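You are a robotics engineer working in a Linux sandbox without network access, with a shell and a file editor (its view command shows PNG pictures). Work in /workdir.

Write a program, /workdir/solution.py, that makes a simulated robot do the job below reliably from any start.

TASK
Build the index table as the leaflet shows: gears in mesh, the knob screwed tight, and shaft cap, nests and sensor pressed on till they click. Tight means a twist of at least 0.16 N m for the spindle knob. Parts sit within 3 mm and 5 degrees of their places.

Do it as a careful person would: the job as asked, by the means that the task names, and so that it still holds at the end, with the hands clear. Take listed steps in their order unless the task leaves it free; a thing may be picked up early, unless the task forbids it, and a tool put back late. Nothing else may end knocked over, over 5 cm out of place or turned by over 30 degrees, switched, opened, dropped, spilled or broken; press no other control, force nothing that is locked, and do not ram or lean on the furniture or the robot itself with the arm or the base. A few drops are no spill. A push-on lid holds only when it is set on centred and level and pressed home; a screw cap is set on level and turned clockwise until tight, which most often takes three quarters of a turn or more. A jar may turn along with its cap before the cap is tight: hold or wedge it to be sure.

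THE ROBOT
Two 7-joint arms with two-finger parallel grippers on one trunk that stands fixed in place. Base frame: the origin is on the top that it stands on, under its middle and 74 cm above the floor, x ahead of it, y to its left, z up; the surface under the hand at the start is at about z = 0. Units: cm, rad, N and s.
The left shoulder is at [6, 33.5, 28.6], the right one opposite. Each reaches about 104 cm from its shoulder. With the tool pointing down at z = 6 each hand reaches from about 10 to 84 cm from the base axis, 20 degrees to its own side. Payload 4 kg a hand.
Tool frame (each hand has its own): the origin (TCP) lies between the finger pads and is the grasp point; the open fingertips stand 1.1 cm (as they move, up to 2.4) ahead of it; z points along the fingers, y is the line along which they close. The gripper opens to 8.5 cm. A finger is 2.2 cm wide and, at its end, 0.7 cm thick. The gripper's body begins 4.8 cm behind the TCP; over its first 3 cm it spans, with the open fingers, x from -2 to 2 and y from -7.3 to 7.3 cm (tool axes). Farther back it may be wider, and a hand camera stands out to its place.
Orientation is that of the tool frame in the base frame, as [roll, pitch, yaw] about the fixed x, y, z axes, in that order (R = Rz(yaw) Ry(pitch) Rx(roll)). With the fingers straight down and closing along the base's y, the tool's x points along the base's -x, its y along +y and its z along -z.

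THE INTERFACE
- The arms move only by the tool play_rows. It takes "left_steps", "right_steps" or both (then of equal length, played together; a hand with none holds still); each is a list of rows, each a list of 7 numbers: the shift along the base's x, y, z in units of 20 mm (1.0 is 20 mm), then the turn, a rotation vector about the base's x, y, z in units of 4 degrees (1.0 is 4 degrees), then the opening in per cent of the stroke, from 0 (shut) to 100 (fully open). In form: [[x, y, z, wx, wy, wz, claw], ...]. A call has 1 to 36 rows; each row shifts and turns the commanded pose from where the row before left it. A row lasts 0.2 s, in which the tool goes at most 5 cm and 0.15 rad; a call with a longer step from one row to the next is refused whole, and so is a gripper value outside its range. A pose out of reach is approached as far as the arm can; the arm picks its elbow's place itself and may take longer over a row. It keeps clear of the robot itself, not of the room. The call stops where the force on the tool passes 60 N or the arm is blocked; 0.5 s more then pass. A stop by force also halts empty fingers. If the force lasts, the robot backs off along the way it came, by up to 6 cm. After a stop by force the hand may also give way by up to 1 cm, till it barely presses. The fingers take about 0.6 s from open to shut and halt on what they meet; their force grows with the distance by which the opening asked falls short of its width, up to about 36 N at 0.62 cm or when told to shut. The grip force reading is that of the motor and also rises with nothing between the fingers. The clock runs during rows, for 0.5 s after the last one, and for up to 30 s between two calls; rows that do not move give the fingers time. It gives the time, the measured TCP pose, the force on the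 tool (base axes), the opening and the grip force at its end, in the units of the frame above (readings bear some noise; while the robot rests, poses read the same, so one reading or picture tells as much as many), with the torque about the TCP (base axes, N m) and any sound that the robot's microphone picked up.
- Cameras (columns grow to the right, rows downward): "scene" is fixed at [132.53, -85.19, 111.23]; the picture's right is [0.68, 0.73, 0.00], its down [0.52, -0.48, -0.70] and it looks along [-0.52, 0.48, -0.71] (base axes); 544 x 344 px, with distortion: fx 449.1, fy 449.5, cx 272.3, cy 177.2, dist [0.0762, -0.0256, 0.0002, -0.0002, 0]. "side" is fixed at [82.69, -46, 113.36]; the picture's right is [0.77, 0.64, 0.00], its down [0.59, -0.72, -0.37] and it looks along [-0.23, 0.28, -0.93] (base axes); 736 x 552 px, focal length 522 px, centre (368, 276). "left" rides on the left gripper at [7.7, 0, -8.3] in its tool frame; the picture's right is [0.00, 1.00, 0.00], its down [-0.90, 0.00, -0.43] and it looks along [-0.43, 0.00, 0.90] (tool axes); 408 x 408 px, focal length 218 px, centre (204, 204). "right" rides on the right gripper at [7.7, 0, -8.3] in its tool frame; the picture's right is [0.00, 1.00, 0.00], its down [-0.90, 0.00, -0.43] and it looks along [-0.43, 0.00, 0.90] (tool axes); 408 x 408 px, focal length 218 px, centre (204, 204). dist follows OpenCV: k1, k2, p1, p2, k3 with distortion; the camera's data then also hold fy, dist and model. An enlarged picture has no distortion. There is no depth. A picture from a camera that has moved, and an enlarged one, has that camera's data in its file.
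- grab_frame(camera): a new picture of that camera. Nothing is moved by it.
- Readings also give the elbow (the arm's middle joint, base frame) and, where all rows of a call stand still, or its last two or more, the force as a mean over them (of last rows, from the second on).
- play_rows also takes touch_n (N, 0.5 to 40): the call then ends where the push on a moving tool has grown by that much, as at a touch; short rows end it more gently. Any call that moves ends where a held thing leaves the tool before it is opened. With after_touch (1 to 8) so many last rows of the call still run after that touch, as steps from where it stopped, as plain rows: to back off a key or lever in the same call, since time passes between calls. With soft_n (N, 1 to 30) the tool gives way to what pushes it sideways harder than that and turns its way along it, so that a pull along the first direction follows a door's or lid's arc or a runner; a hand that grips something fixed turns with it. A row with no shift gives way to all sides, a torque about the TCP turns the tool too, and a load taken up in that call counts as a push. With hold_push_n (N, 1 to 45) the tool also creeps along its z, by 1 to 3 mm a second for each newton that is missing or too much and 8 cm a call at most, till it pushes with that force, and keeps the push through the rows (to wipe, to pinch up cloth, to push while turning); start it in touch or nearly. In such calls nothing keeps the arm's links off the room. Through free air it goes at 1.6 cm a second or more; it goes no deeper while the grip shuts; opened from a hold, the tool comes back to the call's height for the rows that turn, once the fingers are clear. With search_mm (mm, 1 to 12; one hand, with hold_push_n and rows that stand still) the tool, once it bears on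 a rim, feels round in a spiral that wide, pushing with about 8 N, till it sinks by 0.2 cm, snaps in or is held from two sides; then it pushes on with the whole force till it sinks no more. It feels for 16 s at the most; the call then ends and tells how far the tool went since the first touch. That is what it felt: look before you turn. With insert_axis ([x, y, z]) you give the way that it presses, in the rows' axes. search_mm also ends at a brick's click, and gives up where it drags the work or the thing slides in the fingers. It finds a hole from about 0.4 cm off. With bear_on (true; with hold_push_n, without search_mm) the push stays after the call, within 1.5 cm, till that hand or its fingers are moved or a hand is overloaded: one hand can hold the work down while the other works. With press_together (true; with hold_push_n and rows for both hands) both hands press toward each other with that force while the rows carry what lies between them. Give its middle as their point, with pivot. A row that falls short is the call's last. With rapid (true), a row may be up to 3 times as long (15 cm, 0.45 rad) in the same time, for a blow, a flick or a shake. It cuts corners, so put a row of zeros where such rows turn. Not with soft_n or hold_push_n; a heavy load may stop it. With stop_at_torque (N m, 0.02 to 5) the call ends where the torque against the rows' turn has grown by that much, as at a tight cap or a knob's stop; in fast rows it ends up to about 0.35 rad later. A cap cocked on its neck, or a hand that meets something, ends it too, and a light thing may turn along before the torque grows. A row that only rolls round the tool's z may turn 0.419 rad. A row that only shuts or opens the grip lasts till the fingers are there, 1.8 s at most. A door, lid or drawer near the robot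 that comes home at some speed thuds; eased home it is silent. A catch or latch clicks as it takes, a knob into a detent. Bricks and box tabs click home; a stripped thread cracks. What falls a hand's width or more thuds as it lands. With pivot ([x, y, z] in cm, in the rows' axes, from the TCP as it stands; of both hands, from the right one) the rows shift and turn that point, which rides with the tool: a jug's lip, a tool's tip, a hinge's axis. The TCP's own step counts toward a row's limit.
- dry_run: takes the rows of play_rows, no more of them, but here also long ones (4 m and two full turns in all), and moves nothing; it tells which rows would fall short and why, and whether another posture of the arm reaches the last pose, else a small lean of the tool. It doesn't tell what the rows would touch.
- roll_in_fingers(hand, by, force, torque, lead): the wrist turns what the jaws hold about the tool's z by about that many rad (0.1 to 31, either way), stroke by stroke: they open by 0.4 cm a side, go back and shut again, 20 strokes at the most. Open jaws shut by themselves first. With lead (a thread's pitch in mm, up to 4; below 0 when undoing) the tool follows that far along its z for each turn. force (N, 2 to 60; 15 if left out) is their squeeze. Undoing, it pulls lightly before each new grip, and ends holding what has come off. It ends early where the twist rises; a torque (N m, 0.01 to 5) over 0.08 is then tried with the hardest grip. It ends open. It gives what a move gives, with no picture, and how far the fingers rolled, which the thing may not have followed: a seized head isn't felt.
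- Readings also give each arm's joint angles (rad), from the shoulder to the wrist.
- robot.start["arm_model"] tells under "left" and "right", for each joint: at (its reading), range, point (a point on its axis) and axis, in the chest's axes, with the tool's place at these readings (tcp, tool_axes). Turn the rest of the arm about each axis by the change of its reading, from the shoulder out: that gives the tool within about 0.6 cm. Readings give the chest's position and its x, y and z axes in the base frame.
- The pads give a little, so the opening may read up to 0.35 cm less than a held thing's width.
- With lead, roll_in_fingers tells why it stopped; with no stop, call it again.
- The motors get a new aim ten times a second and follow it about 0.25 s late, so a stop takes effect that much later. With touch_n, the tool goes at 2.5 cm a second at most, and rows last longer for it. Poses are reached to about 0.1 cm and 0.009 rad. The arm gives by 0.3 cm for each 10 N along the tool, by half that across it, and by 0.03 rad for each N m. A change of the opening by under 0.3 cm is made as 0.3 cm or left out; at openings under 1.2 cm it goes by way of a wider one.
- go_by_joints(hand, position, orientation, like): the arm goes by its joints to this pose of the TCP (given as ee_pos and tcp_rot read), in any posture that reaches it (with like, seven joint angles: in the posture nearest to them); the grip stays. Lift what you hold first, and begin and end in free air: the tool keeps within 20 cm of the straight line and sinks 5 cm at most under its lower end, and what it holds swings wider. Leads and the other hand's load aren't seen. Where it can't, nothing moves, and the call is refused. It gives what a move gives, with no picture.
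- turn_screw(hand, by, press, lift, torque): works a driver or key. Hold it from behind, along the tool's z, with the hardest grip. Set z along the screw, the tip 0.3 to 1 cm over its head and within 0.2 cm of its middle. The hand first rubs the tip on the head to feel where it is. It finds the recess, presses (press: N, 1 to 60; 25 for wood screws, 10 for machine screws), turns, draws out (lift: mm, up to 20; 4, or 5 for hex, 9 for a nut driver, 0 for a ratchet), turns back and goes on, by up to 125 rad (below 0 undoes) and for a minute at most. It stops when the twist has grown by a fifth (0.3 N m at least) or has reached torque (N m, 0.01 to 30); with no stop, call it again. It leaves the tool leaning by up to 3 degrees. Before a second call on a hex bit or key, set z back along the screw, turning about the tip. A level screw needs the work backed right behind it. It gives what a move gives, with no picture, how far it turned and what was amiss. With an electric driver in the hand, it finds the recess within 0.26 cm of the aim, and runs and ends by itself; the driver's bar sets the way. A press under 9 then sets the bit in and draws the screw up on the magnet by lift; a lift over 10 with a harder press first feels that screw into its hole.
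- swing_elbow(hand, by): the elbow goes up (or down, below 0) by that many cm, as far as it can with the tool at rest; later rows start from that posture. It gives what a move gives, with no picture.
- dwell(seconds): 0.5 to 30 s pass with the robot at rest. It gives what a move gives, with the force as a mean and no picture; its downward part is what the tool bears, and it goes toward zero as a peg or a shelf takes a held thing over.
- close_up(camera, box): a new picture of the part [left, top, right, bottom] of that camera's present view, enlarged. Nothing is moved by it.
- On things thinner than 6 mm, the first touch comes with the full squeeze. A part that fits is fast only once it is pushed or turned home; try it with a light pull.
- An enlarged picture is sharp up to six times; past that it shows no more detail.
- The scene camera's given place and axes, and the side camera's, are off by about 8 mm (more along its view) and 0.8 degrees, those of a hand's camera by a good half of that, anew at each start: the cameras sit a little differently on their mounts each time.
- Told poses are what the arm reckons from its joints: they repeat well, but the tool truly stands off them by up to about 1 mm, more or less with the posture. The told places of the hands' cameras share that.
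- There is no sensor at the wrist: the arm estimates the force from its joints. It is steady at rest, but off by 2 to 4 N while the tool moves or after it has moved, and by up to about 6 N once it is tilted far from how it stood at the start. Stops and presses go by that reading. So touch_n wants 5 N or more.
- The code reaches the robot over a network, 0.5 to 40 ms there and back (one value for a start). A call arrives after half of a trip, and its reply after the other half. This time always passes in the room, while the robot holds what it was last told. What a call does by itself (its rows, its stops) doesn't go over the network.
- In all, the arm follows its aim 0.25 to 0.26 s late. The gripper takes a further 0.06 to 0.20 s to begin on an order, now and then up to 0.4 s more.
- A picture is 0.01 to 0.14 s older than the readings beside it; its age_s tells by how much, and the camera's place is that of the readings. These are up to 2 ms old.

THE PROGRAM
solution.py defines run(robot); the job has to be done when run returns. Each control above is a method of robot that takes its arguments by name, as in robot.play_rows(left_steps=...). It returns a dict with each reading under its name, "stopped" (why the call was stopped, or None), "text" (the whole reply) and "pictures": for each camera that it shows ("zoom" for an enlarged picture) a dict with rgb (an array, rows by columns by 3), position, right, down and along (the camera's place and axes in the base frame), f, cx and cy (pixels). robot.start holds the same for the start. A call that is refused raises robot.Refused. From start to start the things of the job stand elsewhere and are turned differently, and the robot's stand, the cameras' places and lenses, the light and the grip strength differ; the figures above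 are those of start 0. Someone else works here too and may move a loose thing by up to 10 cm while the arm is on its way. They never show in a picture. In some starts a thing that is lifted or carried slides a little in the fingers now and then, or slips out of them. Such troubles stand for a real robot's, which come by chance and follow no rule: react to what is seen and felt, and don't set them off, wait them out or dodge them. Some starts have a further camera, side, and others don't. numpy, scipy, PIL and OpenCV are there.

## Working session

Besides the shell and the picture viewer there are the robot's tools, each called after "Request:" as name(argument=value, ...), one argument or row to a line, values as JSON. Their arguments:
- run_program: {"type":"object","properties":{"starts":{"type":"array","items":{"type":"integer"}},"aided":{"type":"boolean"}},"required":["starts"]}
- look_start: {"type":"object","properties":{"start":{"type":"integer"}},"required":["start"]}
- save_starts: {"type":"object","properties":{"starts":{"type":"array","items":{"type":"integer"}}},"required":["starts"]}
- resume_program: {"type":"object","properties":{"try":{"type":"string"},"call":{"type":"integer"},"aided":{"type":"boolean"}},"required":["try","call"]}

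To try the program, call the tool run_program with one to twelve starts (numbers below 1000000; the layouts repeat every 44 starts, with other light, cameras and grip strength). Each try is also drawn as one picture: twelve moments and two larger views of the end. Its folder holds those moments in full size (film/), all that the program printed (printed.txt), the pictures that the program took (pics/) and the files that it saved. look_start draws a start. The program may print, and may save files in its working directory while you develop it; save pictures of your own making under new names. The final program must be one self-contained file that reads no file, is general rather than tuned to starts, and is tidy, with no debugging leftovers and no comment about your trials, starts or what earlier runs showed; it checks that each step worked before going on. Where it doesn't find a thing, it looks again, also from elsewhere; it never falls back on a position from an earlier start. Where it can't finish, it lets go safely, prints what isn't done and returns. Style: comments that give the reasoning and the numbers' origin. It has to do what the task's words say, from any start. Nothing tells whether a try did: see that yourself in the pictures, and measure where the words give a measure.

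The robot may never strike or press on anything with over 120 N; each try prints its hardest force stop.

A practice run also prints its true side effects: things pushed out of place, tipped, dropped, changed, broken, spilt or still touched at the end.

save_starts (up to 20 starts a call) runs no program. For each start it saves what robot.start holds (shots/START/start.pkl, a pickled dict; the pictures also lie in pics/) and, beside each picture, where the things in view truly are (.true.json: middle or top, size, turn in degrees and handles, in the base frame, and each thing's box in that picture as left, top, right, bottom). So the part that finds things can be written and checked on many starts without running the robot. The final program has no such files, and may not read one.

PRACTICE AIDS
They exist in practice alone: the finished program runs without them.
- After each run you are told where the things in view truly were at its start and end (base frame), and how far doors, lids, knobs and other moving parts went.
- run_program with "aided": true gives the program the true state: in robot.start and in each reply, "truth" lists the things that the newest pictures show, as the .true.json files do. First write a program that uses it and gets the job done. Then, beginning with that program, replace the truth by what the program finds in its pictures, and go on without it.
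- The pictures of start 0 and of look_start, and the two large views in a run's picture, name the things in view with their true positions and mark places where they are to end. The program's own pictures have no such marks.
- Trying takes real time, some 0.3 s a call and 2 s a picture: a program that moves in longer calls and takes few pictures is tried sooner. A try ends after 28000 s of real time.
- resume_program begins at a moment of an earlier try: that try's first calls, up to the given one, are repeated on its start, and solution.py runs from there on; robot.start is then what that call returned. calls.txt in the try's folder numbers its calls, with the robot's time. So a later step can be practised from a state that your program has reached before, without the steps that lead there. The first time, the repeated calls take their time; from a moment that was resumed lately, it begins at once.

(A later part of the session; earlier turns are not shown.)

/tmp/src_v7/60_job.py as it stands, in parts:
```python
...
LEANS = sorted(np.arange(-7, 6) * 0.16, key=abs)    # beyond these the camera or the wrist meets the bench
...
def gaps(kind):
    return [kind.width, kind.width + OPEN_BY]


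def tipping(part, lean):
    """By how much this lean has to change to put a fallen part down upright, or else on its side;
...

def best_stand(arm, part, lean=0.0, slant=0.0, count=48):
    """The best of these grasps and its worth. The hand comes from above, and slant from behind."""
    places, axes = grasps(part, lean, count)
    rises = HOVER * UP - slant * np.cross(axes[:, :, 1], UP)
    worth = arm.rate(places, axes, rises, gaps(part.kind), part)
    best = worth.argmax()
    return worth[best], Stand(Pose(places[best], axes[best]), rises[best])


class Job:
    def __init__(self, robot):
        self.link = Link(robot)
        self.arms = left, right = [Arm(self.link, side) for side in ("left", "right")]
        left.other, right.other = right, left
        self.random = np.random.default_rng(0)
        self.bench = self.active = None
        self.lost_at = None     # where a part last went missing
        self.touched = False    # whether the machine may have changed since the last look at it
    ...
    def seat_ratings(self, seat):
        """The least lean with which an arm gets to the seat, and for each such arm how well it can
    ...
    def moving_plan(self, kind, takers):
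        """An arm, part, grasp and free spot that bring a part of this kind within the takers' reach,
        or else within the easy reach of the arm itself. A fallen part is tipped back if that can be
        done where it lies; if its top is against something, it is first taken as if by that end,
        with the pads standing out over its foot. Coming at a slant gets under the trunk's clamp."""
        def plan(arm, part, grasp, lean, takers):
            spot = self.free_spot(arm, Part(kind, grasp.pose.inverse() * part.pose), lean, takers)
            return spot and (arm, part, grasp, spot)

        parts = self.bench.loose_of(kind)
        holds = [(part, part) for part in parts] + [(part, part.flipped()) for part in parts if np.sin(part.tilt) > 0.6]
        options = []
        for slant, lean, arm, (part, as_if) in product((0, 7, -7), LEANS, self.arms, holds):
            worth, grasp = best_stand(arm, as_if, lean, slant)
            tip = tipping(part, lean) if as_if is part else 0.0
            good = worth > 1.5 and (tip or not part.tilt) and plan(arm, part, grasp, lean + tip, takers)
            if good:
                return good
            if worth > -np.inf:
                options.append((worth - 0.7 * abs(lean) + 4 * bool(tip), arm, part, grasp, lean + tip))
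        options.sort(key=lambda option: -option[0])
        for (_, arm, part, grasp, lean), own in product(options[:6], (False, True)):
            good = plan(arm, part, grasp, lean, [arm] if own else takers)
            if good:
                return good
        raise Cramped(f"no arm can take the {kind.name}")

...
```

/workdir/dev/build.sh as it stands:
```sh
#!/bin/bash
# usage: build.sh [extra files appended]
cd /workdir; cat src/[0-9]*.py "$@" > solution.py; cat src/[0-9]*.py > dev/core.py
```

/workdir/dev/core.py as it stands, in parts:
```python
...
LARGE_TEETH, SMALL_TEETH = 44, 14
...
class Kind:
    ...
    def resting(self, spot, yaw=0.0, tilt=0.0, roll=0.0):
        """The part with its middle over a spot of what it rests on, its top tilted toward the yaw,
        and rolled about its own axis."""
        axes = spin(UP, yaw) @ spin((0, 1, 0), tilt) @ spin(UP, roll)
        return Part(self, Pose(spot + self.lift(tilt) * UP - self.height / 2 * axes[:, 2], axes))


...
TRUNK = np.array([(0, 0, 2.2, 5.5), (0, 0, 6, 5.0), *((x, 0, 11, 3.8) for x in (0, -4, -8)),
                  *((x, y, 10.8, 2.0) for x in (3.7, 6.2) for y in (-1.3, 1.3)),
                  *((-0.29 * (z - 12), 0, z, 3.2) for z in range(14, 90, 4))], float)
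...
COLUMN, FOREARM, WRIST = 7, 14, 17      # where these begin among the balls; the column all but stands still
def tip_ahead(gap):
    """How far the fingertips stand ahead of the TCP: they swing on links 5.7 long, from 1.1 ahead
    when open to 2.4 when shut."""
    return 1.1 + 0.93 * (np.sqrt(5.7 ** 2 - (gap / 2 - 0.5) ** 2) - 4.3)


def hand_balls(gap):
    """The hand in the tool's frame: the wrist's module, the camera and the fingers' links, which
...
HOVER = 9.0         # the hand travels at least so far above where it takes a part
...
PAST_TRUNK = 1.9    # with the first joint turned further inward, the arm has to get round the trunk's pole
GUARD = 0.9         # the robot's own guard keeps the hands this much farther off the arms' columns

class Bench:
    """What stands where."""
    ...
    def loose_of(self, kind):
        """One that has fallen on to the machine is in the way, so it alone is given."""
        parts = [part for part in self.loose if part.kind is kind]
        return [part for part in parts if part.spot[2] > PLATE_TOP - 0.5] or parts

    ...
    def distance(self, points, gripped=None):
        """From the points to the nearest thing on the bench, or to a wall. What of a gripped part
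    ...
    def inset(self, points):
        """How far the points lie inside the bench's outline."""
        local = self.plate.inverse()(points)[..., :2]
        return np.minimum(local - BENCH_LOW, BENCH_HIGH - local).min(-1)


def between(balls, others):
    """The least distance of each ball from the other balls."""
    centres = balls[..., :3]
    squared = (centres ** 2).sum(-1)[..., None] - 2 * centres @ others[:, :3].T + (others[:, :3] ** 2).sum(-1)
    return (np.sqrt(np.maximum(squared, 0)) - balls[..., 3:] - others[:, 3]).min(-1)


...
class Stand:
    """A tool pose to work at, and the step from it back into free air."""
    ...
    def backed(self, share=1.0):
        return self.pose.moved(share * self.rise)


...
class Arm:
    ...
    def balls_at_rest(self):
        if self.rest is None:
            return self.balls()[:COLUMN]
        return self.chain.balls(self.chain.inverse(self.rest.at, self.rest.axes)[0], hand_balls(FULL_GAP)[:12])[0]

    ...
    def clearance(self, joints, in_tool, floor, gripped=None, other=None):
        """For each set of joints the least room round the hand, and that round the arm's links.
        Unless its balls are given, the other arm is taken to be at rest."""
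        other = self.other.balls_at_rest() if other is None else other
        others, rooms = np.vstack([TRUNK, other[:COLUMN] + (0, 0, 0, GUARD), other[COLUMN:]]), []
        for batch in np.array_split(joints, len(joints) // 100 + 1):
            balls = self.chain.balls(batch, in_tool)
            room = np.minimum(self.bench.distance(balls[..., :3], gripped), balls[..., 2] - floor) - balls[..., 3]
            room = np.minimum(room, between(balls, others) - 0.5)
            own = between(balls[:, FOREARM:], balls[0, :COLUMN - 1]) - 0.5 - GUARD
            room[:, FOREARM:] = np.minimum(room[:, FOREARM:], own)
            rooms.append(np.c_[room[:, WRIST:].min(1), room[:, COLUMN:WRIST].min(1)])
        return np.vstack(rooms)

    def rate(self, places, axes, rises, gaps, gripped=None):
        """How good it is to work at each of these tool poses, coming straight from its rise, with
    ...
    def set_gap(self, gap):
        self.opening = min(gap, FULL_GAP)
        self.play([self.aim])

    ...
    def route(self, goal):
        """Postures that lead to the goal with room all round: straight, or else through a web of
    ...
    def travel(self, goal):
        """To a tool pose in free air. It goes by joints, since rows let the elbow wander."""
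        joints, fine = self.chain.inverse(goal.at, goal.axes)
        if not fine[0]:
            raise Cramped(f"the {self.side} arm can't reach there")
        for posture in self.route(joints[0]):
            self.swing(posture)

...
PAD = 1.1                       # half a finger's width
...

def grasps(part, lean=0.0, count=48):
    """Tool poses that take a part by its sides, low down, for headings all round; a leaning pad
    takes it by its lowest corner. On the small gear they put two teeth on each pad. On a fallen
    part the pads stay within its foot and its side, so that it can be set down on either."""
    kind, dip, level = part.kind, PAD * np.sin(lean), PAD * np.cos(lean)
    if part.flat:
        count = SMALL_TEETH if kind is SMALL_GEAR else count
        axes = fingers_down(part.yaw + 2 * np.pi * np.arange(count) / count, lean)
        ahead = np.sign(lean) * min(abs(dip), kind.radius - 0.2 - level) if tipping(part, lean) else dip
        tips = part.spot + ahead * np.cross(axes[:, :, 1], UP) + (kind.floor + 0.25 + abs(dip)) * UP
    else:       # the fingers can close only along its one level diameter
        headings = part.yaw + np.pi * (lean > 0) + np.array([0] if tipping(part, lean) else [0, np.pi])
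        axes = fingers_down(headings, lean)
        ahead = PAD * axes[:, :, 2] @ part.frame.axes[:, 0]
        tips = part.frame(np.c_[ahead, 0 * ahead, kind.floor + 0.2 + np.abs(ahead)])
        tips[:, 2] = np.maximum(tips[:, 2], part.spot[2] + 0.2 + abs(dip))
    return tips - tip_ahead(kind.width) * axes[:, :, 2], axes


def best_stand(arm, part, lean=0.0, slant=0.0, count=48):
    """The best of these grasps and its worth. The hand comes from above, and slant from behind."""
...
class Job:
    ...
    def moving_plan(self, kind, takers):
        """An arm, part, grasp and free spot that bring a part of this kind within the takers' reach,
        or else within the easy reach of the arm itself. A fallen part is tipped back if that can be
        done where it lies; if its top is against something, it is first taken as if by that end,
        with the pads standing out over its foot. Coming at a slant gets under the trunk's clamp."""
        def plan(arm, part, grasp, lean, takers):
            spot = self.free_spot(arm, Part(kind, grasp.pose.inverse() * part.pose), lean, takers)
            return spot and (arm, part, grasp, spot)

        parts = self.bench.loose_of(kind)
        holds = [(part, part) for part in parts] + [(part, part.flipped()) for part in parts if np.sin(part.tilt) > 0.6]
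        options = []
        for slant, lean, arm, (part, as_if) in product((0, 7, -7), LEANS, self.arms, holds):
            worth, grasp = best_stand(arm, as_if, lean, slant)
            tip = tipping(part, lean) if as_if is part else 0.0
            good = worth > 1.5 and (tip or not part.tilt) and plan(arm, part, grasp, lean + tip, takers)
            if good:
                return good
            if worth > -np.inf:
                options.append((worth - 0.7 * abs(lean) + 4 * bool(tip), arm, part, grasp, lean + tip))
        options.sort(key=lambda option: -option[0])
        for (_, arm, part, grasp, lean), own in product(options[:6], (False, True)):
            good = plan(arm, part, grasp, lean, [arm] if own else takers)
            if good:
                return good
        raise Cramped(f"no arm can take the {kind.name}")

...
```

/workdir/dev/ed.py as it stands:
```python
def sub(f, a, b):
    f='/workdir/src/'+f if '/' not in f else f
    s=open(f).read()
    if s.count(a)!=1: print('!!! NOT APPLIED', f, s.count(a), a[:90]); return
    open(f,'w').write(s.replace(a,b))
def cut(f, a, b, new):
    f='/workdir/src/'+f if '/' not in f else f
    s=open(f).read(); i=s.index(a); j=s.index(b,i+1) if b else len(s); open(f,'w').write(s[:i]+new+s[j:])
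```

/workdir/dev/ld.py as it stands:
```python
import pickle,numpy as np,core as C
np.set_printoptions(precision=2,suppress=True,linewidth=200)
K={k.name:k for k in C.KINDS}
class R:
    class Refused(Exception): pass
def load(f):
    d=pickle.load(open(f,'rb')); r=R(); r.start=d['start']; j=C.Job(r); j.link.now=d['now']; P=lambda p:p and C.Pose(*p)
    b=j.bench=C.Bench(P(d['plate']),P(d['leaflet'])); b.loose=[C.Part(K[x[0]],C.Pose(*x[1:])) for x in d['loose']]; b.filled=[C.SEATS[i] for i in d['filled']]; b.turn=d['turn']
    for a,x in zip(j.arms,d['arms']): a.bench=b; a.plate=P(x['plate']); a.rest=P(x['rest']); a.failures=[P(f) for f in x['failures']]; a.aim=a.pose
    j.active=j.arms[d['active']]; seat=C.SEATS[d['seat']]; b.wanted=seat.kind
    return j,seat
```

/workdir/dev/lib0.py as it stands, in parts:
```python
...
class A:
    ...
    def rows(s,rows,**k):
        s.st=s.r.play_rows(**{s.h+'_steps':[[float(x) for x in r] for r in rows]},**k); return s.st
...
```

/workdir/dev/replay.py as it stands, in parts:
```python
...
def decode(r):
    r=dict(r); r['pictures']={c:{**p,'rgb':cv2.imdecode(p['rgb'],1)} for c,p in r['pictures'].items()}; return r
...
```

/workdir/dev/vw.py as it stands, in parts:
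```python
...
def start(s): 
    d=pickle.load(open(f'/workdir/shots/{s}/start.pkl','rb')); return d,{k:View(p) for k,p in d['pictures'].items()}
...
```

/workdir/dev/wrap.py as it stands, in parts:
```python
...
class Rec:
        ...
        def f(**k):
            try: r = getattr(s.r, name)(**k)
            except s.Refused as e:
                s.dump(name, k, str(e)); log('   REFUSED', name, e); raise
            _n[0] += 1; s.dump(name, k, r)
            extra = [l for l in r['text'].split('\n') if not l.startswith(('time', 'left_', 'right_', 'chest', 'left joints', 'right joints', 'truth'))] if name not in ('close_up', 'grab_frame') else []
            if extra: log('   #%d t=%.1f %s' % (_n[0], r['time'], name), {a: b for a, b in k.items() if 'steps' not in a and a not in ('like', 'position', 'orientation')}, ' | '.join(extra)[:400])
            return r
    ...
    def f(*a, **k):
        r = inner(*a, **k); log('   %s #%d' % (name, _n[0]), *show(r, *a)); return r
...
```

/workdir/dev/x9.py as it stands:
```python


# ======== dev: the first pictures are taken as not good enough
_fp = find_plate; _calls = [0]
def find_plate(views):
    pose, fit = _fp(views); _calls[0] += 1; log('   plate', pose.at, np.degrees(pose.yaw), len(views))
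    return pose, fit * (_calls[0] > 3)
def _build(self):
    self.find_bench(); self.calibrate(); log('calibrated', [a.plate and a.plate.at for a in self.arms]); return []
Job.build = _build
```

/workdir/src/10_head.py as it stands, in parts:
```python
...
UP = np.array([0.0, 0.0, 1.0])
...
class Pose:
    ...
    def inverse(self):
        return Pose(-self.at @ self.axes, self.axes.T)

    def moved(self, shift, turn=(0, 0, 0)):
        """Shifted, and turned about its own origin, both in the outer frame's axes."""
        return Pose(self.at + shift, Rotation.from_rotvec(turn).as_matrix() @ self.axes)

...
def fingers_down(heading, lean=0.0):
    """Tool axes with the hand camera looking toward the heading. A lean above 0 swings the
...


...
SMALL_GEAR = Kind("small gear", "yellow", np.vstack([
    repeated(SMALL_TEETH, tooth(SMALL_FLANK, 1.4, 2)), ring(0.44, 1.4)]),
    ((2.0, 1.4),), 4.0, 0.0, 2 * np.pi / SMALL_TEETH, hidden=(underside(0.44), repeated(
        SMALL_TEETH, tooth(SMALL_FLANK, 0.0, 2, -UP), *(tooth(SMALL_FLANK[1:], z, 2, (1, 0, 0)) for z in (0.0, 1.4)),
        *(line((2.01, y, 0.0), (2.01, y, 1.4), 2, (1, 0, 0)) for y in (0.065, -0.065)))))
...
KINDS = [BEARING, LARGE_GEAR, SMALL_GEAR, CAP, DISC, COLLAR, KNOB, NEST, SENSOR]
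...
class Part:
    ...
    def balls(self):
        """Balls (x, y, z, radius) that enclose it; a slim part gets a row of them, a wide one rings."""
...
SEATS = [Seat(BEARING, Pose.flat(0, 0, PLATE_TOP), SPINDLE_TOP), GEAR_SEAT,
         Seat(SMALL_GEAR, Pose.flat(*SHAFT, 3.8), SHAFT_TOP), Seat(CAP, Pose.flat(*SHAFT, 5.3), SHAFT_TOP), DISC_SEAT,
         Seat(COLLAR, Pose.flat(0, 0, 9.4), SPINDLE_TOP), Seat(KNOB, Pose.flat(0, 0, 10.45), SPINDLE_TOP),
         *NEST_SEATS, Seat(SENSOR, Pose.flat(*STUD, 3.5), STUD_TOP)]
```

```bash
cd /workdir/dev; python - <<'E'
import base64
b=base64.b64encode(open('st/025_start174_108.pkl','rb').read()).decode()
open('x9.py','w').write('''

import pickle,base64
np.set_printoptions(precision=2,suppress=True,linewidth=200)
def run(robot):
    d=pickle.loads(base64.b64decode("%s")); K={k.name:k for k in KINDS}
    robot.start['arm_model']=d['start']['arm_model']
    j=Job(robot); P=lambda p:p and Pose(*p)
    b=j.bench=Bench(P(d['plate']),P(d['leaflet'])); b.loose=[Part(K[x[0]],Pose(*x[1:])) for x in d['loose']]; b.filled=[SEATS[i] for i in d['filled']]; b.turn=d['turn']
    for a,x in zip(j.arms,d['arms']): a.bench=b; a.plate=P(x['plate']); a.rest=P(x['rest'])
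    j.active=arm=j.arms[1]; part=b.loose_of(SMALL_GEAR)[0]; arm.set_gap(5.1)
    print('other',arm.other.pose.at,arm.other.rest.at)
    arm.travel(Pose(part.spot+(0,-9,14),fingers_down(1.1,0.48)))
    first=True
    for lean in (0.32,0.48,0.64):
      for head in (55,65,75,85):
        for back in (0,0.8,1.6,2.4):
            axes=fingers_down(np.radians(head),lean); fw=np.cross(axes[:,1],UP); dip=PAD*np.sin(lean)
            tip=part.spot+(dip-back)*fw+(0.25+dip)*UP; goal=Pose(tip-tip_ahead(4.0)*axes[:,2],axes)
            poses=[goal.moved(k*(4*UP-4*fw)) for k in (2,1,0.5,0.25,0.1,0)]; rows=[]; last=arm.aim
            for pose in poses:
                turn=Rotation.from_matrix(pose.axes@last.axes.T).as_rotvec(); rows.append([*map(float,(pose.at-last.at)/2),*map(float,np.degrees(turn)/4),60.0]); last=pose
            r=robot.dry_run(right_steps=rows)
            q,fine=arm.chain.inverse(goal.at,goal.axes); balls=arm.chain.balls(q,hand_balls(5.1))[0]
            col=between(balls,arm.other.balls()[:COLUMN])[COLUMN:]; tr=between(balls,TRUNK)[COLUMN:]
            text=[l for l in r['text'].split('\\n') if not l.startswith(('time','left_','right_','chest','left joints','right joints'))]
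            print('lean %%.2f head %%d back %%.1f col %%.2f(%%d) trunk %%.2f(%%d)'%%(lean,head,back,col.min(),col.argmin()+COLUMN,tr.min(),tr.argmin()+COLUMN),' | '.join(text)[:330 if first else 170]); first=False
'''%b)
E
cd ..; dev/build.sh dev/x9.py; sed -n 104,112p runs/025_start174/calls.txt | cut -c1-150
```

```text
104 188.6 s play_rows
105 190.1 s play_rows
106 190.1 s grab_frame
107 190.2 s close_up
108 190.4 s close_up
109 202.2 s go_by_joints
110 206.1 s go_by_joints
111 211.0 s go_by_joints
112 213.9 s go_by_joints
```

Request:
resume_program(
  try="025_start174",
  call=108,
)

```text
start 174: the program ran to its end; ended at 195 s after 50 calls; force stops 0; side effects: none; picture: runs/026_start174/film.png
truly, at the start (base frame, cm): bearing middle [34.4, 4.2, 0.5], turned -8.0 degrees; large gear middle [19.0, -2.8, 2.6], turned -116.0 degrees; small gear middle [5.2, 17.5, 0.7], turned -41.0 degrees; index disc middle [53.4, 38.1, 1.2], turned 136.0 degrees; collar middle [17.6, 18.2, 0.5], turned -155.0 degrees; shaft cap middle [7.8, -7.7, 0.7], turned -125.0 degrees; spindle knob middle [14.8, 25.5, 1.0], turned -105.0 degrees; position sensor middle [24.1, 6.6, 2.3], turned 22.0 degrees; workpiece nest middle [48.8, 18.5, 0.9], turned 103.0 degrees; workpiece nest middle [66.6, 33.5, 0.9], turned -29.0 degrees; workpiece nest middle [35.7, 39.8, 0.9], turned -42.0 degrees; workpiece nest middle [59.7, 64.3, 0.9], turned 88.0 degrees; leaflet middle [52.2, -4.3, 13.3], turned -130.0 degrees
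truly, at the end (base frame, cm): bearing middle [36.0, 23.3, 3.5], turned 89.0 degrees; large gear middle [36.0, 23.4, 6.6], turned -45.0 degrees; small gear middle [4.9, 27.1, 0.7], turned -40.0 degrees; index disc middle [53.4, 38.1, 1.2], turned 136.0 degrees; collar middle [17.6, 18.2, 0.5], turned -155.0 degrees; shaft cap middle [7.8, -7.7, 0.7], turned -125.0 degrees; spindle knob middle [14.8, 25.5, 1.0], turned -105.0 degrees; position sensor middle [24.1, 6.6, 2.3], turned 22.0 degrees; workpiece nest middle [48.8, 18.5, 0.9], turned 103.0 degrees; workpiece nest middle [66.6, 33.5, 0.9], turned -29.0 degrees; workpiece nest middle [35.7, 39.8, 0.9], turned -42.0 degrees; workpiece nest middle [59.7, 64.3, 0.9], turned 88.0 degrees
short: row 1, 2, 3, 4, 5, 6 (row 1: the arm would meet the robot's body; short by 6.2 cm and 0.192 rad; another posture of the arm reaches the last 
lean 0.64 head 55 back 2.4 col 2.38(36) trunk -3.63(13) right hand would fall short: row 1, 2, 3, 4, 5, 6 (row 1: the arm would meet the robot's body; short by 6.6 cm and 0.192 rad; another posture of the arm reaches the last 
lean 0.64 head 65 back 0.0 col 0.55(36) trunk -0.44(13) right hand would fall short: row 1, 2, 3, 4, 5, 6 (row 1: the arm would meet the robot's body; short by 4.4 cm and 0.157 rad; another posture of the arm reaches the last 
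lean 0.64 head 65 back 0.8 col 1.31(36) trunk -0.89(15) right hand would fall short: row 1, 2, 3, 4, 5, 6 (row 1: the arm would meet the robot's body; short by 4.6 cm and 0.157 rad; another posture of the arm reaches the last 
lean 0.64 head 65 back 1.6 col 2.07(36) trunk -1.56(15) right hand would fall short: row 1, 2, 3, 4, 5, 6 (row 1: the arm would meet the robot's body; short by 4.9 cm and 0.157 rad; another posture of the arm reaches the last 
lean 0.64 head 65 back 2.4 col 2.85(36) trunk -2.22(15) right hand would fall short: row 1, 2, 3, 4, 5, 6 (row 1: the arm would meet the robot's body; short by 5.2 cm and 0.157 rad; another posture of the arm reaches the last 
lean 0.64 head 75 back 0.0 col 1.07(36) trunk -0.01(16) right hand would fall short: row 1, 2, 3, 4 (row 1: the arm would meet the robot's body; short by 3.3 cm and 0.209 rad; another posture of the arm reaches the last pose)
lean 0.64 head 75 back 0.8 col 1.79(36) trunk -0.78(16) right hand would fall short: row 1, 2, 3, 4, 5 (row 1: the arm would meet the robot's body; short by 3.5 cm and 0.209 rad; another posture of the arm reaches the last pos
lean 0.64 head 75 back 1.6 col 2.52(36) trunk -1.55(16) right hand would fall short: row 1, 2, 3, 4, 5, 6 (row 1: the arm would meet the robot's body; short by 3.6 cm and 0.209 rad; another posture of the arm reaches the last 
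lean 0.64 head 75 back 2.4 col 3.27(36) trunk -2.31(16) right hand would fall short: row 1, 2, 3, 4, 5, 6 (row 1: the arm would meet the robot's body; short by 4.1 cm and 0.227 rad; another posture of the arm reaches the last 
lean 0.64 head 85 back 0.0 col 1.03(45) trunk 1.43(16) every row is in reach
lean 0.64 head 85 back 0.8 col 1.75(45) trunk 0.82(16) every row is in reach
lean 0.64 head 85 back 1.6 col 2.49(45) trunk 0.23(16) every row is in reach
lean 0.64 head 85 back 2.4 col 3.24(45) trunk -0.32(16) every row is in reach
```

```bash
cd /workdir; cut -c1-210 runs/026_start174/printed.txt | sed 's/right hand would fall short//; s/the arm would meet the robot.s body/BODY/; s/another posture of the arm reaches the last pose/OTHER/'
```

```text
other [16.85 60.94 23.99] [16.87 60.97 24.  ]
lean 0.32 head 55 back 0.0 col 0.00(35) trunk 2.85(12) : row 4, 5, 6 (row 4: BODY; short by 0.8 cm and 0.0 rad; no clear posture reaches the last pose f
lean 0.32 head 55 back 0.8 col 0.79(35) trunk 2.56(12) : row 5, 6 (row 5: BODY; short by 0.5 cm and 0.0 rad; no clear posture reaches the last pose from
lean 0.32 head 55 back 1.6 col 1.57(35) trunk 2.20(12) every row is in reach
lean 0.32 head 55 back 2.4 col 2.36(35) trunk 1.85(12) every row is in reach
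lean 0.32 head 65 back 0.0 col 0.29(21) trunk 3.85(12) : row 4, 5, 6 (row 4: BODY; short by 0.4 cm and 0.0 rad; no clear posture reaches the last pose f
lean 0.32 head 65 back 0.8 col 1.05(21) trunk 3.63(12) : row 6 (row 6: BODY; short by 0.8 cm and 0.0 rad; no clear posture reaches the last pose from he
lean 0.32 head 65 back 1.6 col 1.81(21) trunk 3.37(12) every row is in reach
lean 0.32 head 65 back 2.4 col 2.58(21) trunk 3.12(12) every row is in reach
lean 0.32 head 75 back 0.0 col 0.36(21) trunk 4.94(12) : row 5, 6 (row 5: BODY; short by 1.1 cm and 0.0 rad; no clear posture reaches the last pose from
lean 0.32 head 75 back 0.8 col 1.12(21) trunk 4.84(12) : row 6 (row 6: BODY; short by 0.6 cm and 0.0 rad; no clear posture reaches the last pose from he
lean 0.32 head 75 back 1.6 col 1.90(21) trunk 4.69(12) every row is in reach
lean 0.32 head 75 back 2.4 col 2.67(21) trunk 4.55(12) every row is in reach
lean 0.32 head 85 back 0.0 col 0.37(21) trunk 6.08(12) : row 4, 5, 6 (row 4: BODY; short by 0.4 cm and 0.0 rad; no clear posture reaches the last pose f
lean 0.32 head 85 back 0.8 col 1.13(21) trunk 6.10(12) : row 6 (row 6: BODY; short by 0.7 cm and 0.0 rad; no clear posture reaches the last pose from he
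lean 0.32 head 85 back 1.6 col 1.90(21) trunk 6.08(12) every row is in reach
lean 0.32 head 85 back 2.4 col 2.68(21) trunk 6.05(12) every row is in reach
lean 0.48 head 55 back 0.0 col 0.09(36) trunk 0.59(12) every row is in reach
lean 0.48 head 55 back 0.8 col 0.86(36) trunk 0.22(12) : row 1, 2 (row 1: BODY; short by 4.7 cm and 0.105 rad; another posture of the arm reaches the la
lean 0.48 head 55 back 1.6 col 1.64(36) trunk -0.14(12) : row 1, 2 (row 1: BODY; short by 5.3 cm and 0.105 rad; another posture of the arm reaches the l
lean 0.48 head 55 back 2.4 col 2.42(36) trunk -0.49(12) : row 1, 2, 3 (row 1: BODY; short by 5.9 cm and 0.122 rad; another posture of the arm reaches th
lean 0.48 head 65 back 0.0 col 0.60(36) trunk 2.13(12) : row 1 (row 1: BODY; short by 2.4 cm and 0.017 rad; another posture of the arm reaches the last 
lean 0.48 head 65 back 0.8 col 1.35(36) trunk 1.82(13) : row 1, 2 (row 1: BODY; short by 3.4 cm and 0.017 rad; another posture of the arm reaches the la
lean 0.48 head 65 back 1.6 col 2.12(36) trunk 1.45(13) : row 1, 2 (row 1: BODY; short by 4.0 cm and 0.017 rad; another posture of the arm reaches the la
lean 0.48 head 65 back 2.4 col 2.88(36) trunk 1.10(13) : row 1, 2 (row 1: BODY; short by 4.5 cm and 0.035 rad; another posture of the arm reaches the la
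lean 0.48 head 75 back 0.0 col 1.12(36) trunk 3.77(13) every row is in reach
lean 0.48 head 75 back 0.8 col 1.83(36) trunk 3.50(13) every row is in reach
lean 0.48 head 75 back 1.6 col 2.56(36) trunk 3.06(15) : row 1 (row 1: BODY; short by 2.0 cm and 0.105 rad; another posture of the arm reaches the last 
lean 0.48 head 75 back 2.4 col 3.31(36) trunk 2.40(15) : row 1, 2 (row 1: BODY; short by 2.8 cm and 0.122 rad; another posture of the arm reaches the la
lean 0.48 head 85 back 0.0 col 1.08(45) trunk 5.59(13) every row is in reach
lean 0.48 head 85 back 0.8 col 1.80(45) trunk 4.97(16) every row is in reach
lean 0.48 head 85 back 1.6 col 2.53(45) trunk 4.10(16) every row is in reach
lean 0.48 head 85 back 2.4 col 3.28(45) trunk 3.48(16) every row is in reach
lean 0.64 head 55 back 0.0 col 0.03(36) trunk -2.07(13) : row 1, 2, 3, 4, 5 (row 1: BODY; short by 5.6 cm and 0.192 rad; another posture of the arm reac
lean 0.64 head 55 back 0.8 col 0.81(36) trunk -2.60(13) : row 1, 2, 3, 4, 5, 6 (row 1: BODY; short by 5.9 cm and 0.192 rad; another posture of the arm r
lean 0.64 head 55 back 1.6 col 1.59(36) trunk -3.12(13) : row 1, 2, 3, 4, 5, 6 (row 1: BODY; short by 6.2 cm and 0.192 rad; another posture of the arm r
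lean 0.64 head 55 back 2.4 col 2.38(36) trunk -3.63(13) : row 1, 2, 3, 4, 5, 6 (row 1: BODY; short by 6.6 cm and 0.192 rad; another posture of the arm r
lean 0.64 head 65 back 0.0 col 0.55(36) trunk -0.44(13) : row 1, 2, 3, 4, 5, 6 (row 1: BODY; short by 4.4 cm and 0.157 rad; another posture of the arm r
lean 0.64 head 65 back 0.8 col 1.31(36) trunk -0.89(15) : row 1, 2, 3, 4, 5, 6 (row 1: BODY; short by 4.6 cm and 0.157 rad; another posture of the arm r
lean 0.64 head 65 back 1.6 col 2.07(36) trunk -1.56(15) : row 1, 2, 3, 4, 5, 6 (row 1: BODY; short by 4.9 cm and 0.157 rad; another posture of the arm r
lean 0.64 head 65 back 2.4 col 2.85(36) trunk -2.22(15) : row 1, 2, 3, 4, 5, 6 (row 1: BODY; short by 5.2 cm and 0.157 rad; another posture of the arm r
lean 0.64 head 75 back 0.0 col 1.07(36) trunk -0.01(16) : row 1, 2, 3, 4 (row 1: BODY; short by 3.3 cm and 0.209 rad; another posture of the arm reaches
lean 0.64 head 75 back 0.8 col 1.79(36) trunk -0.78(16) : row 1, 2, 3, 4, 5 (row 1: BODY; short by 3.5 cm and 0.209 rad; another posture of the arm reac
lean 0.64 head 75 back 1.6 col 2.52(36) trunk -1.55(16) : row 1, 2, 3, 4, 5, 6 (row 1: BODY; short by 3.6 cm and 0.209 rad; another posture of the arm r
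lean 0.64 head 75 back 2.4 col 3.27(36) trunk -2.31(16) : row 1, 2, 3, 4, 5, 6 (row 1: BODY; short by 4.1 cm and 0.227 rad; another posture of the arm r
lean 0.64 head 85 back 0.0 col 1.03(45) trunk 1.43(16) every row is in reach
lean 0.64 head 85 back 0.8 col 1.75(45) trunk 0.82(16) every row is in reach
lean 0.64 head 85 back 1.6 col 2.49(45) trunk 0.23(16) every row is in reach
lean 0.64 head 85 back 2.4 col 3.24(45) trunk -0.32(16) every row is in reach
```

```bash
cd /workdir; dev/build.sh; cp dev/core.py dev/core_old.py; PYTHONPATH=dev python - <<'E'
from ed import *
sub('src/40_arm.py','''        others, rooms = np.vstack([TRUNK, other[:COLUMN] + (0, 0, 0, GUARD), other[COLUMN:]]), []
''','''        others, rooms = np.vstack([TRUNK, other[COLUMN:]]), []
''')
sub('src/40_arm.py','''            room = np.minimum(room, between(balls, others) - 0.5)
            own = between(balls[:, FOREARM:], balls[0, :COLUMN - 1]) - 0.5 - GUARD
            room[:, FOREARM:] = np.minimum(room[:, FOREARM:], own)
''','''            columns = between(balls, other[:COLUMN])
            own = between(balls[:, FOREARM:], balls[0, :COLUMN - 1])
            columns[:, FOREARM:] = np.minimum(columns[:, FOREARM:], own)
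            room = np.minimum(room, np.minimum(between(balls, others), columns - GUARD * (balls[..., 3] > 1)) - 0.5)
''')
sub('src/40_arm.py','''GUARD = 0.9         # the robot's own guard keeps the hands this much farther off the arms' columns''',
'''GUARD = 0.9         # the robot's own guard keeps all but the pads this much farther off the arms' columns''')
sub('src/60_job.py','def grasps(part, lean=0.0, count=48):','def grasps(part, lean=0.0, count=0):')
sub('src/60_job.py','''    takes it by its lowest corner. On the small gear they put two teeth on each pad. On a fallen
    part the pads stay within its foot and its side, so that it can be set down on either."""''','''    takes it by its lowest corner. Unless their count is given, they put two of the small gear's teeth on each
    pad. On a fallen part the pads stay within its foot and its side, so that it can be set down on either."""''')
sub('src/60_job.py','count = SMALL_TEETH if kind is SMALL_GEAR else count','count = count or (SMALL_TEETH if kind is SMALL_GEAR else 48)')
E
dev/build.sh; cd dev; export OMP_NUM_THREADS=1; python k8.py st/025_start174_108.pkl | head -4; cat > k9.py <<'E'
import sys,importlib
if sys.argv[1]=='old': sys.modules['core']=importlib.import_module('core_old')
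from ld import *
import time
j,seat=load('st/025_start174_108.pkl'); b=j.bench; b.loose=[]
centres=[('L',j.arms[0].chain.shoulder*(1,1,0),4.5),('R',j.arms[1].chain.shoulder*(1,1,0),4.5),('T',np.zeros(3),5.2)]
for kind in (C.SMALL_GEAR,C.CAP,C.DISC):
  for name,c,r in centres:
    for gap in (0.0,1.5):
      out=''
      for a in np.radians(np.arange(-180,180,30)):
        spot=c+(r+kind.radius+gap)*np.array([np.cos(a),np.sin(a),0])
        if b.inset(spot)<kind.radius*0.5 or b.distance(spot[None]+C.UP)[0]<kind.radius: out+='.'; continue
        p=kind.resting(spot,0.2); b.loose=[p]; res='X'
        for sq in (0.3,0.9):
            b.squeeze=sq
            if any(C.best_stand(arm,p,lean,slant)[0]>-np.inf for slant in (0,7,-7) for lean in C.LEANS for arm in j.arms): res='o' if sq<.5 else 's'; break
        out+=res; b.loose=[]
      print(kind.name,name,gap,out,flush=True)
E
timeout 550 python k9.py old > /tmp/k9o.txt & timeout 550 python k9.py new > /tmp/k9n.txt; wait; paste /tmp/k9o.txt /tmp/k9n.txt
```

```text
[('index disc', array([53.39, 38.03, -0.  ])), ('nest', array([35.66, 39.77,  0.  ])), ('nest', array([48.79, 18.4 ,  0.  ])), ('collar', array([17.63, 18.14,  0.  ])), ('spindle knob', array([14.81, 25.41, -0.  ])), ('nest', array([59.75, 64.23, -0.  ])), ('nest', array([66.63, 33.5 , -0.  ])), ('position sensor', array([24.07,  6.48, -0.  ])), ('shaft cap', array([ 7.88, -7.81, -0.  ])), ('small gear', array([ 4.92, 27.1 , -0.  ]))]
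-0.35 right lean 0.48 head   63 free [-0.25  1.32] low 2.5 | things 4.3 trunk 1.3(12) col -1.0(36) oth 11.7 own 30.0
-1.08 right lean -1.12 head  -65 free [-0.98  2.99] low 1.3 | things 1.4 trunk 2.2(17) col -1.9(42) oth 19.4 own 22.4
-1.10 right lean -0.96 head  -65 free [-1.    4.76] low 1.7 | things 1.9 trunk 3.9(17) col -1.9(42) oth 20.1 own 23.2
small gear L 0.0 .ssXossso...	small gear L 0.0 .osoooooo...
small gear L 1.5 .oooooooo...	small gear L 1.5 .oooooooo...
small gear R 0.0 ssoXXXssosss	small gear R 0.0 ooooXXooooso
small gear R 1.5 o..oXsoooooo	small gear R 1.5 o..ooooooooo
small gear T 0.0 Xosooosososo	small gear T 0.0 Xosoooooooso
small gear T 1.5 oooooooooooo	small gear T 1.5 oooooooooooo
shaft cap L 0.0 XXXXXXXXXX..	shaft cap L 0.0 XsXsssssss..
shaft cap L 1.5 .osooooooo..	shaft cap L 1.5 .ooooooooo..
shaft cap R 0.0 XXXXXXXXXXXX	shaft cap R 0.0 XsssXXssssXs
shaft cap R 1.5 soosXXooooso	shaft cap R 1.5 oooossoooooo
shaft cap T 0.0 XXXXXXXXXXXX	shaft cap T 0.0 XXXXXXXXXXXX
shaft cap T 1.5 Xooooooooooo	shaft cap T 1.5 Xooooooooooo
index disc L 0.0 ..oooooo....	index disc L 0.0 ..oooooo....
index disc L 1.5 ..oo..oo....	index disc L 1.5 ..oo..oo....
index disc R 0.0 ....oooooooo	index disc R 0.0 ....oooooooo
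index disc R 1.5 ....oooooooo	index disc R 1.5 ....oooooooo
index disc T 0.0 oooooooooooo	index disc T 0.0 oooooooooooo
index disc T 1.5 oooooooooooo	index disc T 1.5 oooooooooooo
```

```bash
cd /workdir; PYTHONPATH=dev python - <<'E'
from ed import *
cut('src/60_job.py','def best_stand(','class Job:','''def best_stand(arm, part, lean=0.0, slant=0.0, short=0.0, count=48):
    """The best of these grasps and its worth. The hand comes from above, and slant from behind;
    it stops short of the part's middle by so much."""
    places, axes = grasps(part, lean, count)
    forward = np.cross(axes[:, :, 1], UP)
    places, rises = places - short * forward, HOVER * UP - slant * forward
    worth = arm.rate(places, axes, rises, gaps(part.kind), part)
    best = worth.argmax()
    return worth[best], Stand(Pose(places[best], axes[best]), rises[best])


''')
sub('src/60_job.py','''        with the pads standing out over its foot. Coming at a slant gets under the trunk's clamp."""''',
'''        with the pads standing out over its foot. Coming at a slant gets under the trunk's clamp;
        with the part at their edge, the pads get at one that is against a wall."""''')
sub('src/60_job.py','''        options = []
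        for slant, lean, arm, (part, as_if) in product((0, 7, -7), LEANS, self.arms, holds):
            worth, grasp = best_stand(arm, as_if, lean, slant)
            tip = tipping(part, lean) if as_if is part else 0.0
''','''        options, ways = [], [(0, 0), (7, 0), (-7, 0)] + [(0, 0.7), (0, -0.7)] * bool(self.bench.squeeze)
        for (slant, short), lean, arm, (part, as_if) in product(ways, LEANS, self.arms, holds):
            if short and not part.flat:
                continue
            worth, grasp = best_stand(arm, as_if, lean, slant, short)
            tip = tipping(part, lean) if as_if is part and not short else 0.0
''')
E
grep -n "def cut" -A8 dev/ed.py; sed -n 40,62p src/60_job.py; dev/build.sh; cd dev; export OMP_NUM_THREADS=1; sed -i 's/for slant in (0,7,-7) for lean/for slant,short in WAYS for lean/; s/C.best_stand(arm,p,lean,slant)/C.best_stand(arm,p,lean,slant,short)/; s/for kind in (C.SMALL_GEAR,C.CAP,C.DISC):/WAYS=[(0,0),(7,0),(-7,0),(0,.7),(0,-.7)]\nfor kind in [K[x] for x in sys.argv[2:]]:/; s/for gap in (0.0,1.5)/for gap in (0.0,)/' k9.py; timeout 550 python k9.py new "shaft cap" "position sensor" > /tmp/k9o.txt & timeout 550 python k9.py new "small gear" bearing > /tmp/k9n.txt; wait; paste /tmp/k9o.txt /tmp/k9n.txt
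```

```text
6:def cut(f, a, b, new):
7-    f='/workdir/src/'+f if '/' not in f else f
8-    s=open(f).read(); i=s.index(a); j=s.index(b,i+1) if b else len(s); open(f,'w').write(s[:i]+new+s[j:])
        axes = fingers_down(headings, lean)
        ahead = PAD * axes[:, :, 2] @ part.frame.axes[:, 0]
        tips = part.frame(np.c_[ahead, 0 * ahead, kind.floor + 0.2 + np.abs(ahead)])
        tips[:, 2] = np.maximum(tips[:, 2], part.spot[2] + 0.2 + abs(dip))
    return tips - tip_ahead(kind.width) * axes[:, :, 2], axes


def best_stand(arm, part, lean=0.0, slant=0.0, short=0.0, count=48):
    """The best of these grasps and its worth. The hand comes from above, and slant from behind;
    it stops short of the part's middle by so much."""
    places, axes = grasps(part, lean, count)
    forward = np.cross(axes[:, :, 1], UP)
    places, rises = places - short * forward, HOVER * UP - slant * forward
    worth = arm.rate(places, axes, rises, gaps(part.kind), part)
    best = worth.argmax()
    return worth[best], Stand(Pose(places[best], axes[best]), rises[best])


class Job:
    def __init__(self, robot):
        self.link = Link(robot)
        self.arms = left, right = [Arm(self.link, side) for side in ("left", "right")]
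        left.other, right.other = right, left
shaft cap L 0.0 XsXsssssss..	small gear L 0.0 .oooooooo...
shaft cap R 0.0 XsssXXssssXs	small gear R 0.0 ooooXXoooooo
shaft cap T 0.0 XXXssXXXssXX	small gear T 0.0 Xosoooooooso
position sensor L 0.0 Xsssssssss..	bearing L 0.0 .oooooooo...
position sensor R 0.0 XsssXXssssss	bearing R 0.0 ooooXXoooooo
position sensor T 0.0 XXXssXXXssXX	bearing T 0.0 Xosoooooooso
```

```bash
cd /workdir/dev; export OMP_NUM_THREADS=1; cat > k10.py <<'E'
from ld import *
j,seat=load('st/025_start174_108.pkl'); b=j.bench; kind=C.CAP
for spot in [(6.1,0,0),(6+5.4*.5,-33.5-5.4*.866,0),(6+5.4*np.cos(-2.1),33.5+5.4*np.sin(-2.1),0)]:
 part=kind.resting(np.array(spot,float)); b.loose=[part]; rows=[]; print(spot)
 for arm in j.arms:
  for lean in C.LEANS:
   for short in (0,.7,-.7):
    places,axes=C.grasps(part,lean); places=places-short*np.cross(axes[:,:,1],C.UP)
    q,fine=arm.chain.inverse(places,axes); fine&=abs(q[:,6])<C.SWIVEL
    hand=np.vstack([C.hand_balls(g) for g in C.gaps(kind)])
    if not fine.any(): continue
    free=arm.clearance(q,hand,-2.0,part)
    for k in np.flatnonzero(fine&(free.min(1)>-2)):
        balls=arm.chain.balls(q[k],hand)[0]; other=arm.other.balls_at_rest()
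        low=(arm.chain.balls(q[k],C.hand_balls(C.gaps(kind)[-1])[:12])[0]@(0,0,1,-1))[C.COLUMN:].min()
        things=b.distance(balls[:,:3],part)-balls[:,3]; tr=C.between(balls,C.TRUNK)-.5; col=C.between(balls,other[:C.COLUMN])-.5; oth=C.between(balls,other[C.COLUMN:])-.5; own=C.between(balls[C.FOREARM:],balls[:C.COLUMN-1])-.5
        m=min(free[k,0]-.1,free[k,1]-.8,low-.3)
        rows.append((m,'%s short %.1f lean %.2f head %4.0f free %s low %.1f | things %.1f trunk %.1f(%d) col %.1f(%d) oth %.1f own %.1f'%(arm.side,short,lean,np.degrees(np.arctan2(-axes[k,0,1],axes[k,1,1])),free[k],low,things[C.COLUMN:].min(),tr[C.COLUMN:].min(),tr[C.COLUMN:].argmin()+C.COLUMN,col[C.COLUMN:].min(),col[C.COLUMN:].argmin()+C.COLUMN,oth[C.COLUMN:].min(),own.min())))
 for m,t in sorted(rows,reverse=True)[:5]: print('%.2f'%m,t)
E
python k10.py
```

```text
(6.1, 0, 0)
-0.53 left short 0.7 lean 0.64 head  180 free [-0.43 17.17] low 2.2 | things 8.9 trunk -0.4(36) col 21.6(57) oth 29.4 own 21.7
-0.53 right short 0.7 lean 0.64 head  180 free [-0.43 17.16] low 2.2 | things 8.9 trunk -0.4(36) col 21.7(61) oth 29.1 own 21.6
-0.55 left short 0.7 lean 0.80 head  180 free [-0.45 14.22] low 1.0 | things 6.9 trunk -0.5(36) col 21.8(57) oth 31.6 own 21.8
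-0.55 right short 0.7 lean 0.80 head  180 free [-0.45 14.22] low 1.0 | things 6.9 trunk -0.5(36) col 21.8(61) oth 31.3 own 21.8
-0.71 left short 0.7 lean 0.64 head  172 free [-0.61 17.05] low 2.2 | things 9.1 trunk -0.6(36) col 21.0(26) oth 27.2 own 22.4
(8.7, -38.1764, 0)
-0.61 right short 0.7 lean 0.80 head   75 free [-0.51  2.6 ] low 1.0 | things 2.6 trunk 31.7(66) col 63.0(7) oth 65.1 own -0.5
-0.82 right short 0.7 lean 0.80 head   82 free [-0.31 -0.02] low 1.0 | things -0.0 trunk 31.9(66) col 63.1(7) oth 65.2 own -0.3
-0.89 right short 0.7 lean 0.80 head   68 free [-0.79  5.49] low 1.0 | things 5.5 trunk 31.5(66) col 62.9(7) oth 65.0 own -0.8
-1.05 right short 0.0 lean 0.80 head   82 free [-0.95 -0.14] low 1.0 | things -0.1 trunk 31.2(66) col 63.1(7) oth 65.2 own -0.9
-1.23 right short 0.0 lean 0.80 head   75 free [-1.13  2.46] low 1.0 | things 2.5 trunk 31.1(66) col 63.1(7) oth 65.2 own -1.1
(np.float64(3.273831035160769), np.float64(28.838669420096082), 0)
-0.53 right short 0.7 lean 0.48 head   68 free [-0.43  0.71] low 2.4 | things 11.5 trunk 0.7(12) col -0.3(44) oth 11.5 own 31.4
-0.74 left short 0.7 lean 0.80 head   38 free [-0.64  1.72] low 1.0 | things 13.8 trunk 1.7(11) col 37.8(16) oth 38.4 own -0.6
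-0.80 right short 0.7 lean 0.48 head   75 free [-0.7   2.07] low 2.4 | things 10.6 trunk 2.1(12) col -0.6(44) oth 11.4 own 30.7
-0.95 left short 0.7 lean 0.80 head   30 free [-0.85  5.12] low 1.0 | things 14.6 trunk 5.1(11) col 40.8(16) oth 41.9 own -0.9
-1.02 right short 0.0 lean 0.48 head   60 free [-0.83 -0.22] low 2.4 | things 12.1 trunk -0.2(12) col -0.8(45) oth 10.9 own 32.7
```

```bash
cd /workdir; PYTHONPATH=dev python - <<'E'
from ed import *
sub('src/60_job.py','''        options, ways = [], [(0, 0), (7, 0), (-7, 0)] + [(0, 0.7), (0, -0.7)] * bool(self.bench.squeeze)
        for (slant, short), lean, arm, (part, as_if) in product(ways, LEANS, self.arms, holds):
''','''        options, shorts = [], (0, 0.7, -0.7) if self.bench.squeeze else (0,)
        for short, slant, lean, arm, (part, as_if) in product(shorts, (0, 7, -7), LEANS, self.arms, holds):
''')
E
dev/build.sh; cd dev; export OMP_NUM_THREADS=1; sed -i 's/^WAYS=.*/WAYS=[(a,s) for s in (0,.7,-.7) for a in (0,7,-7)]/' k9.py; timeout 550 python k9.py new "shaft cap" > /tmp/k9o.txt & timeout 550 python k9.py new "small gear" > /tmp/k9n.txt; wait; paste /tmp/k9o.txt /tmp/k9n.txt; cat > k11.py <<'E'
from ld import *
import sys,time
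for f in sys.argv[1:]:
  j,seat=load(f)
  for sq in (0,.3,.6,.9):
    j.bench.squeeze=sq; t=time.time()
    lean,ratings=j.seat_ratings(seat)
    try: arm,part,g,s=j.moving_plan(seat.kind,list(ratings)); print(f,sq,arm.side,g.pose.at,g.pose.axes[:,2],g.rise,'->',s.pose.at,'%.0fs'%(time.time()-t)); arm.route(arm.chain.inverse(g.backed().at,g.pose.axes)[0][0]); break
    except C.Trouble as e: print(f,sq,e,'%.0fs'%(time.time()-t))
E
python k11.py st/*.pkl
```

```text
shaft cap L 0.0 oosooooooo..	small gear L 0.0 .oooooooo...
shaft cap R 0.0 soooXXooooso	small gear R 0.0 oooosooooooo
shaft cap T 0.0 XsXsssssssXs	small gear T 0.0 Xooooooooooo
st/025_start172_417.pkl 0 no arm can take the nest 0s
st/025_start172_417.pkl 0.3 left [ 12.57 -22.4    2.97] [ 0.37 -0.28 -0.89] [0. 0. 9.] -> [  6.62 -14.96   2.97] 2s
st/025_start174_108.pkl 0 no arm can take the small gear 0s
st/025_start174_108.pkl 0.3 left [ 5.22 25.63  2.58] [-0.15  0.7  -0.7 ] [ 1.42 -6.85  9.  ] -> [29.59 50.88  2.58] 2s
```

```bash
cd /workdir; PYTHONPATH=dev python - <<'E'
from ed import *
sub('src/60_job.py','options.append((worth - 0.7 * abs(lean) + 4 * bool(tip), arm,','options.append((worth - 0.7 * abs(lean) - abs(short) + 4 * bool(tip), arm,')
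E
dev/build.sh dev/wrap.py; python dev/undef.py dev/core.py | tail -3; cd dev;  OMP_NUM_THREADS=1 python k11.py st/*.pkl
```

```text
unused globals ['run']
unused methods []
long []
st/025_start172_417.pkl 0 no arm can take the nest 1s
st/025_start172_417.pkl 0.3 left [ 12.57 -22.4    2.97] [ 0.37 -0.28 -0.89] [0. 0. 9.] -> [  6.62 -14.96   2.97] 2s
st/025_start174_108.pkl 0 no arm can take the small gear 0s
st/025_start174_108.pkl 0.3 left [ 4.97 26.3   2.58] [-0.05  0.72 -0.7 ] [ 0.52 -6.98  9.  ] -> [28.99 50.53  2.58] 1s
```

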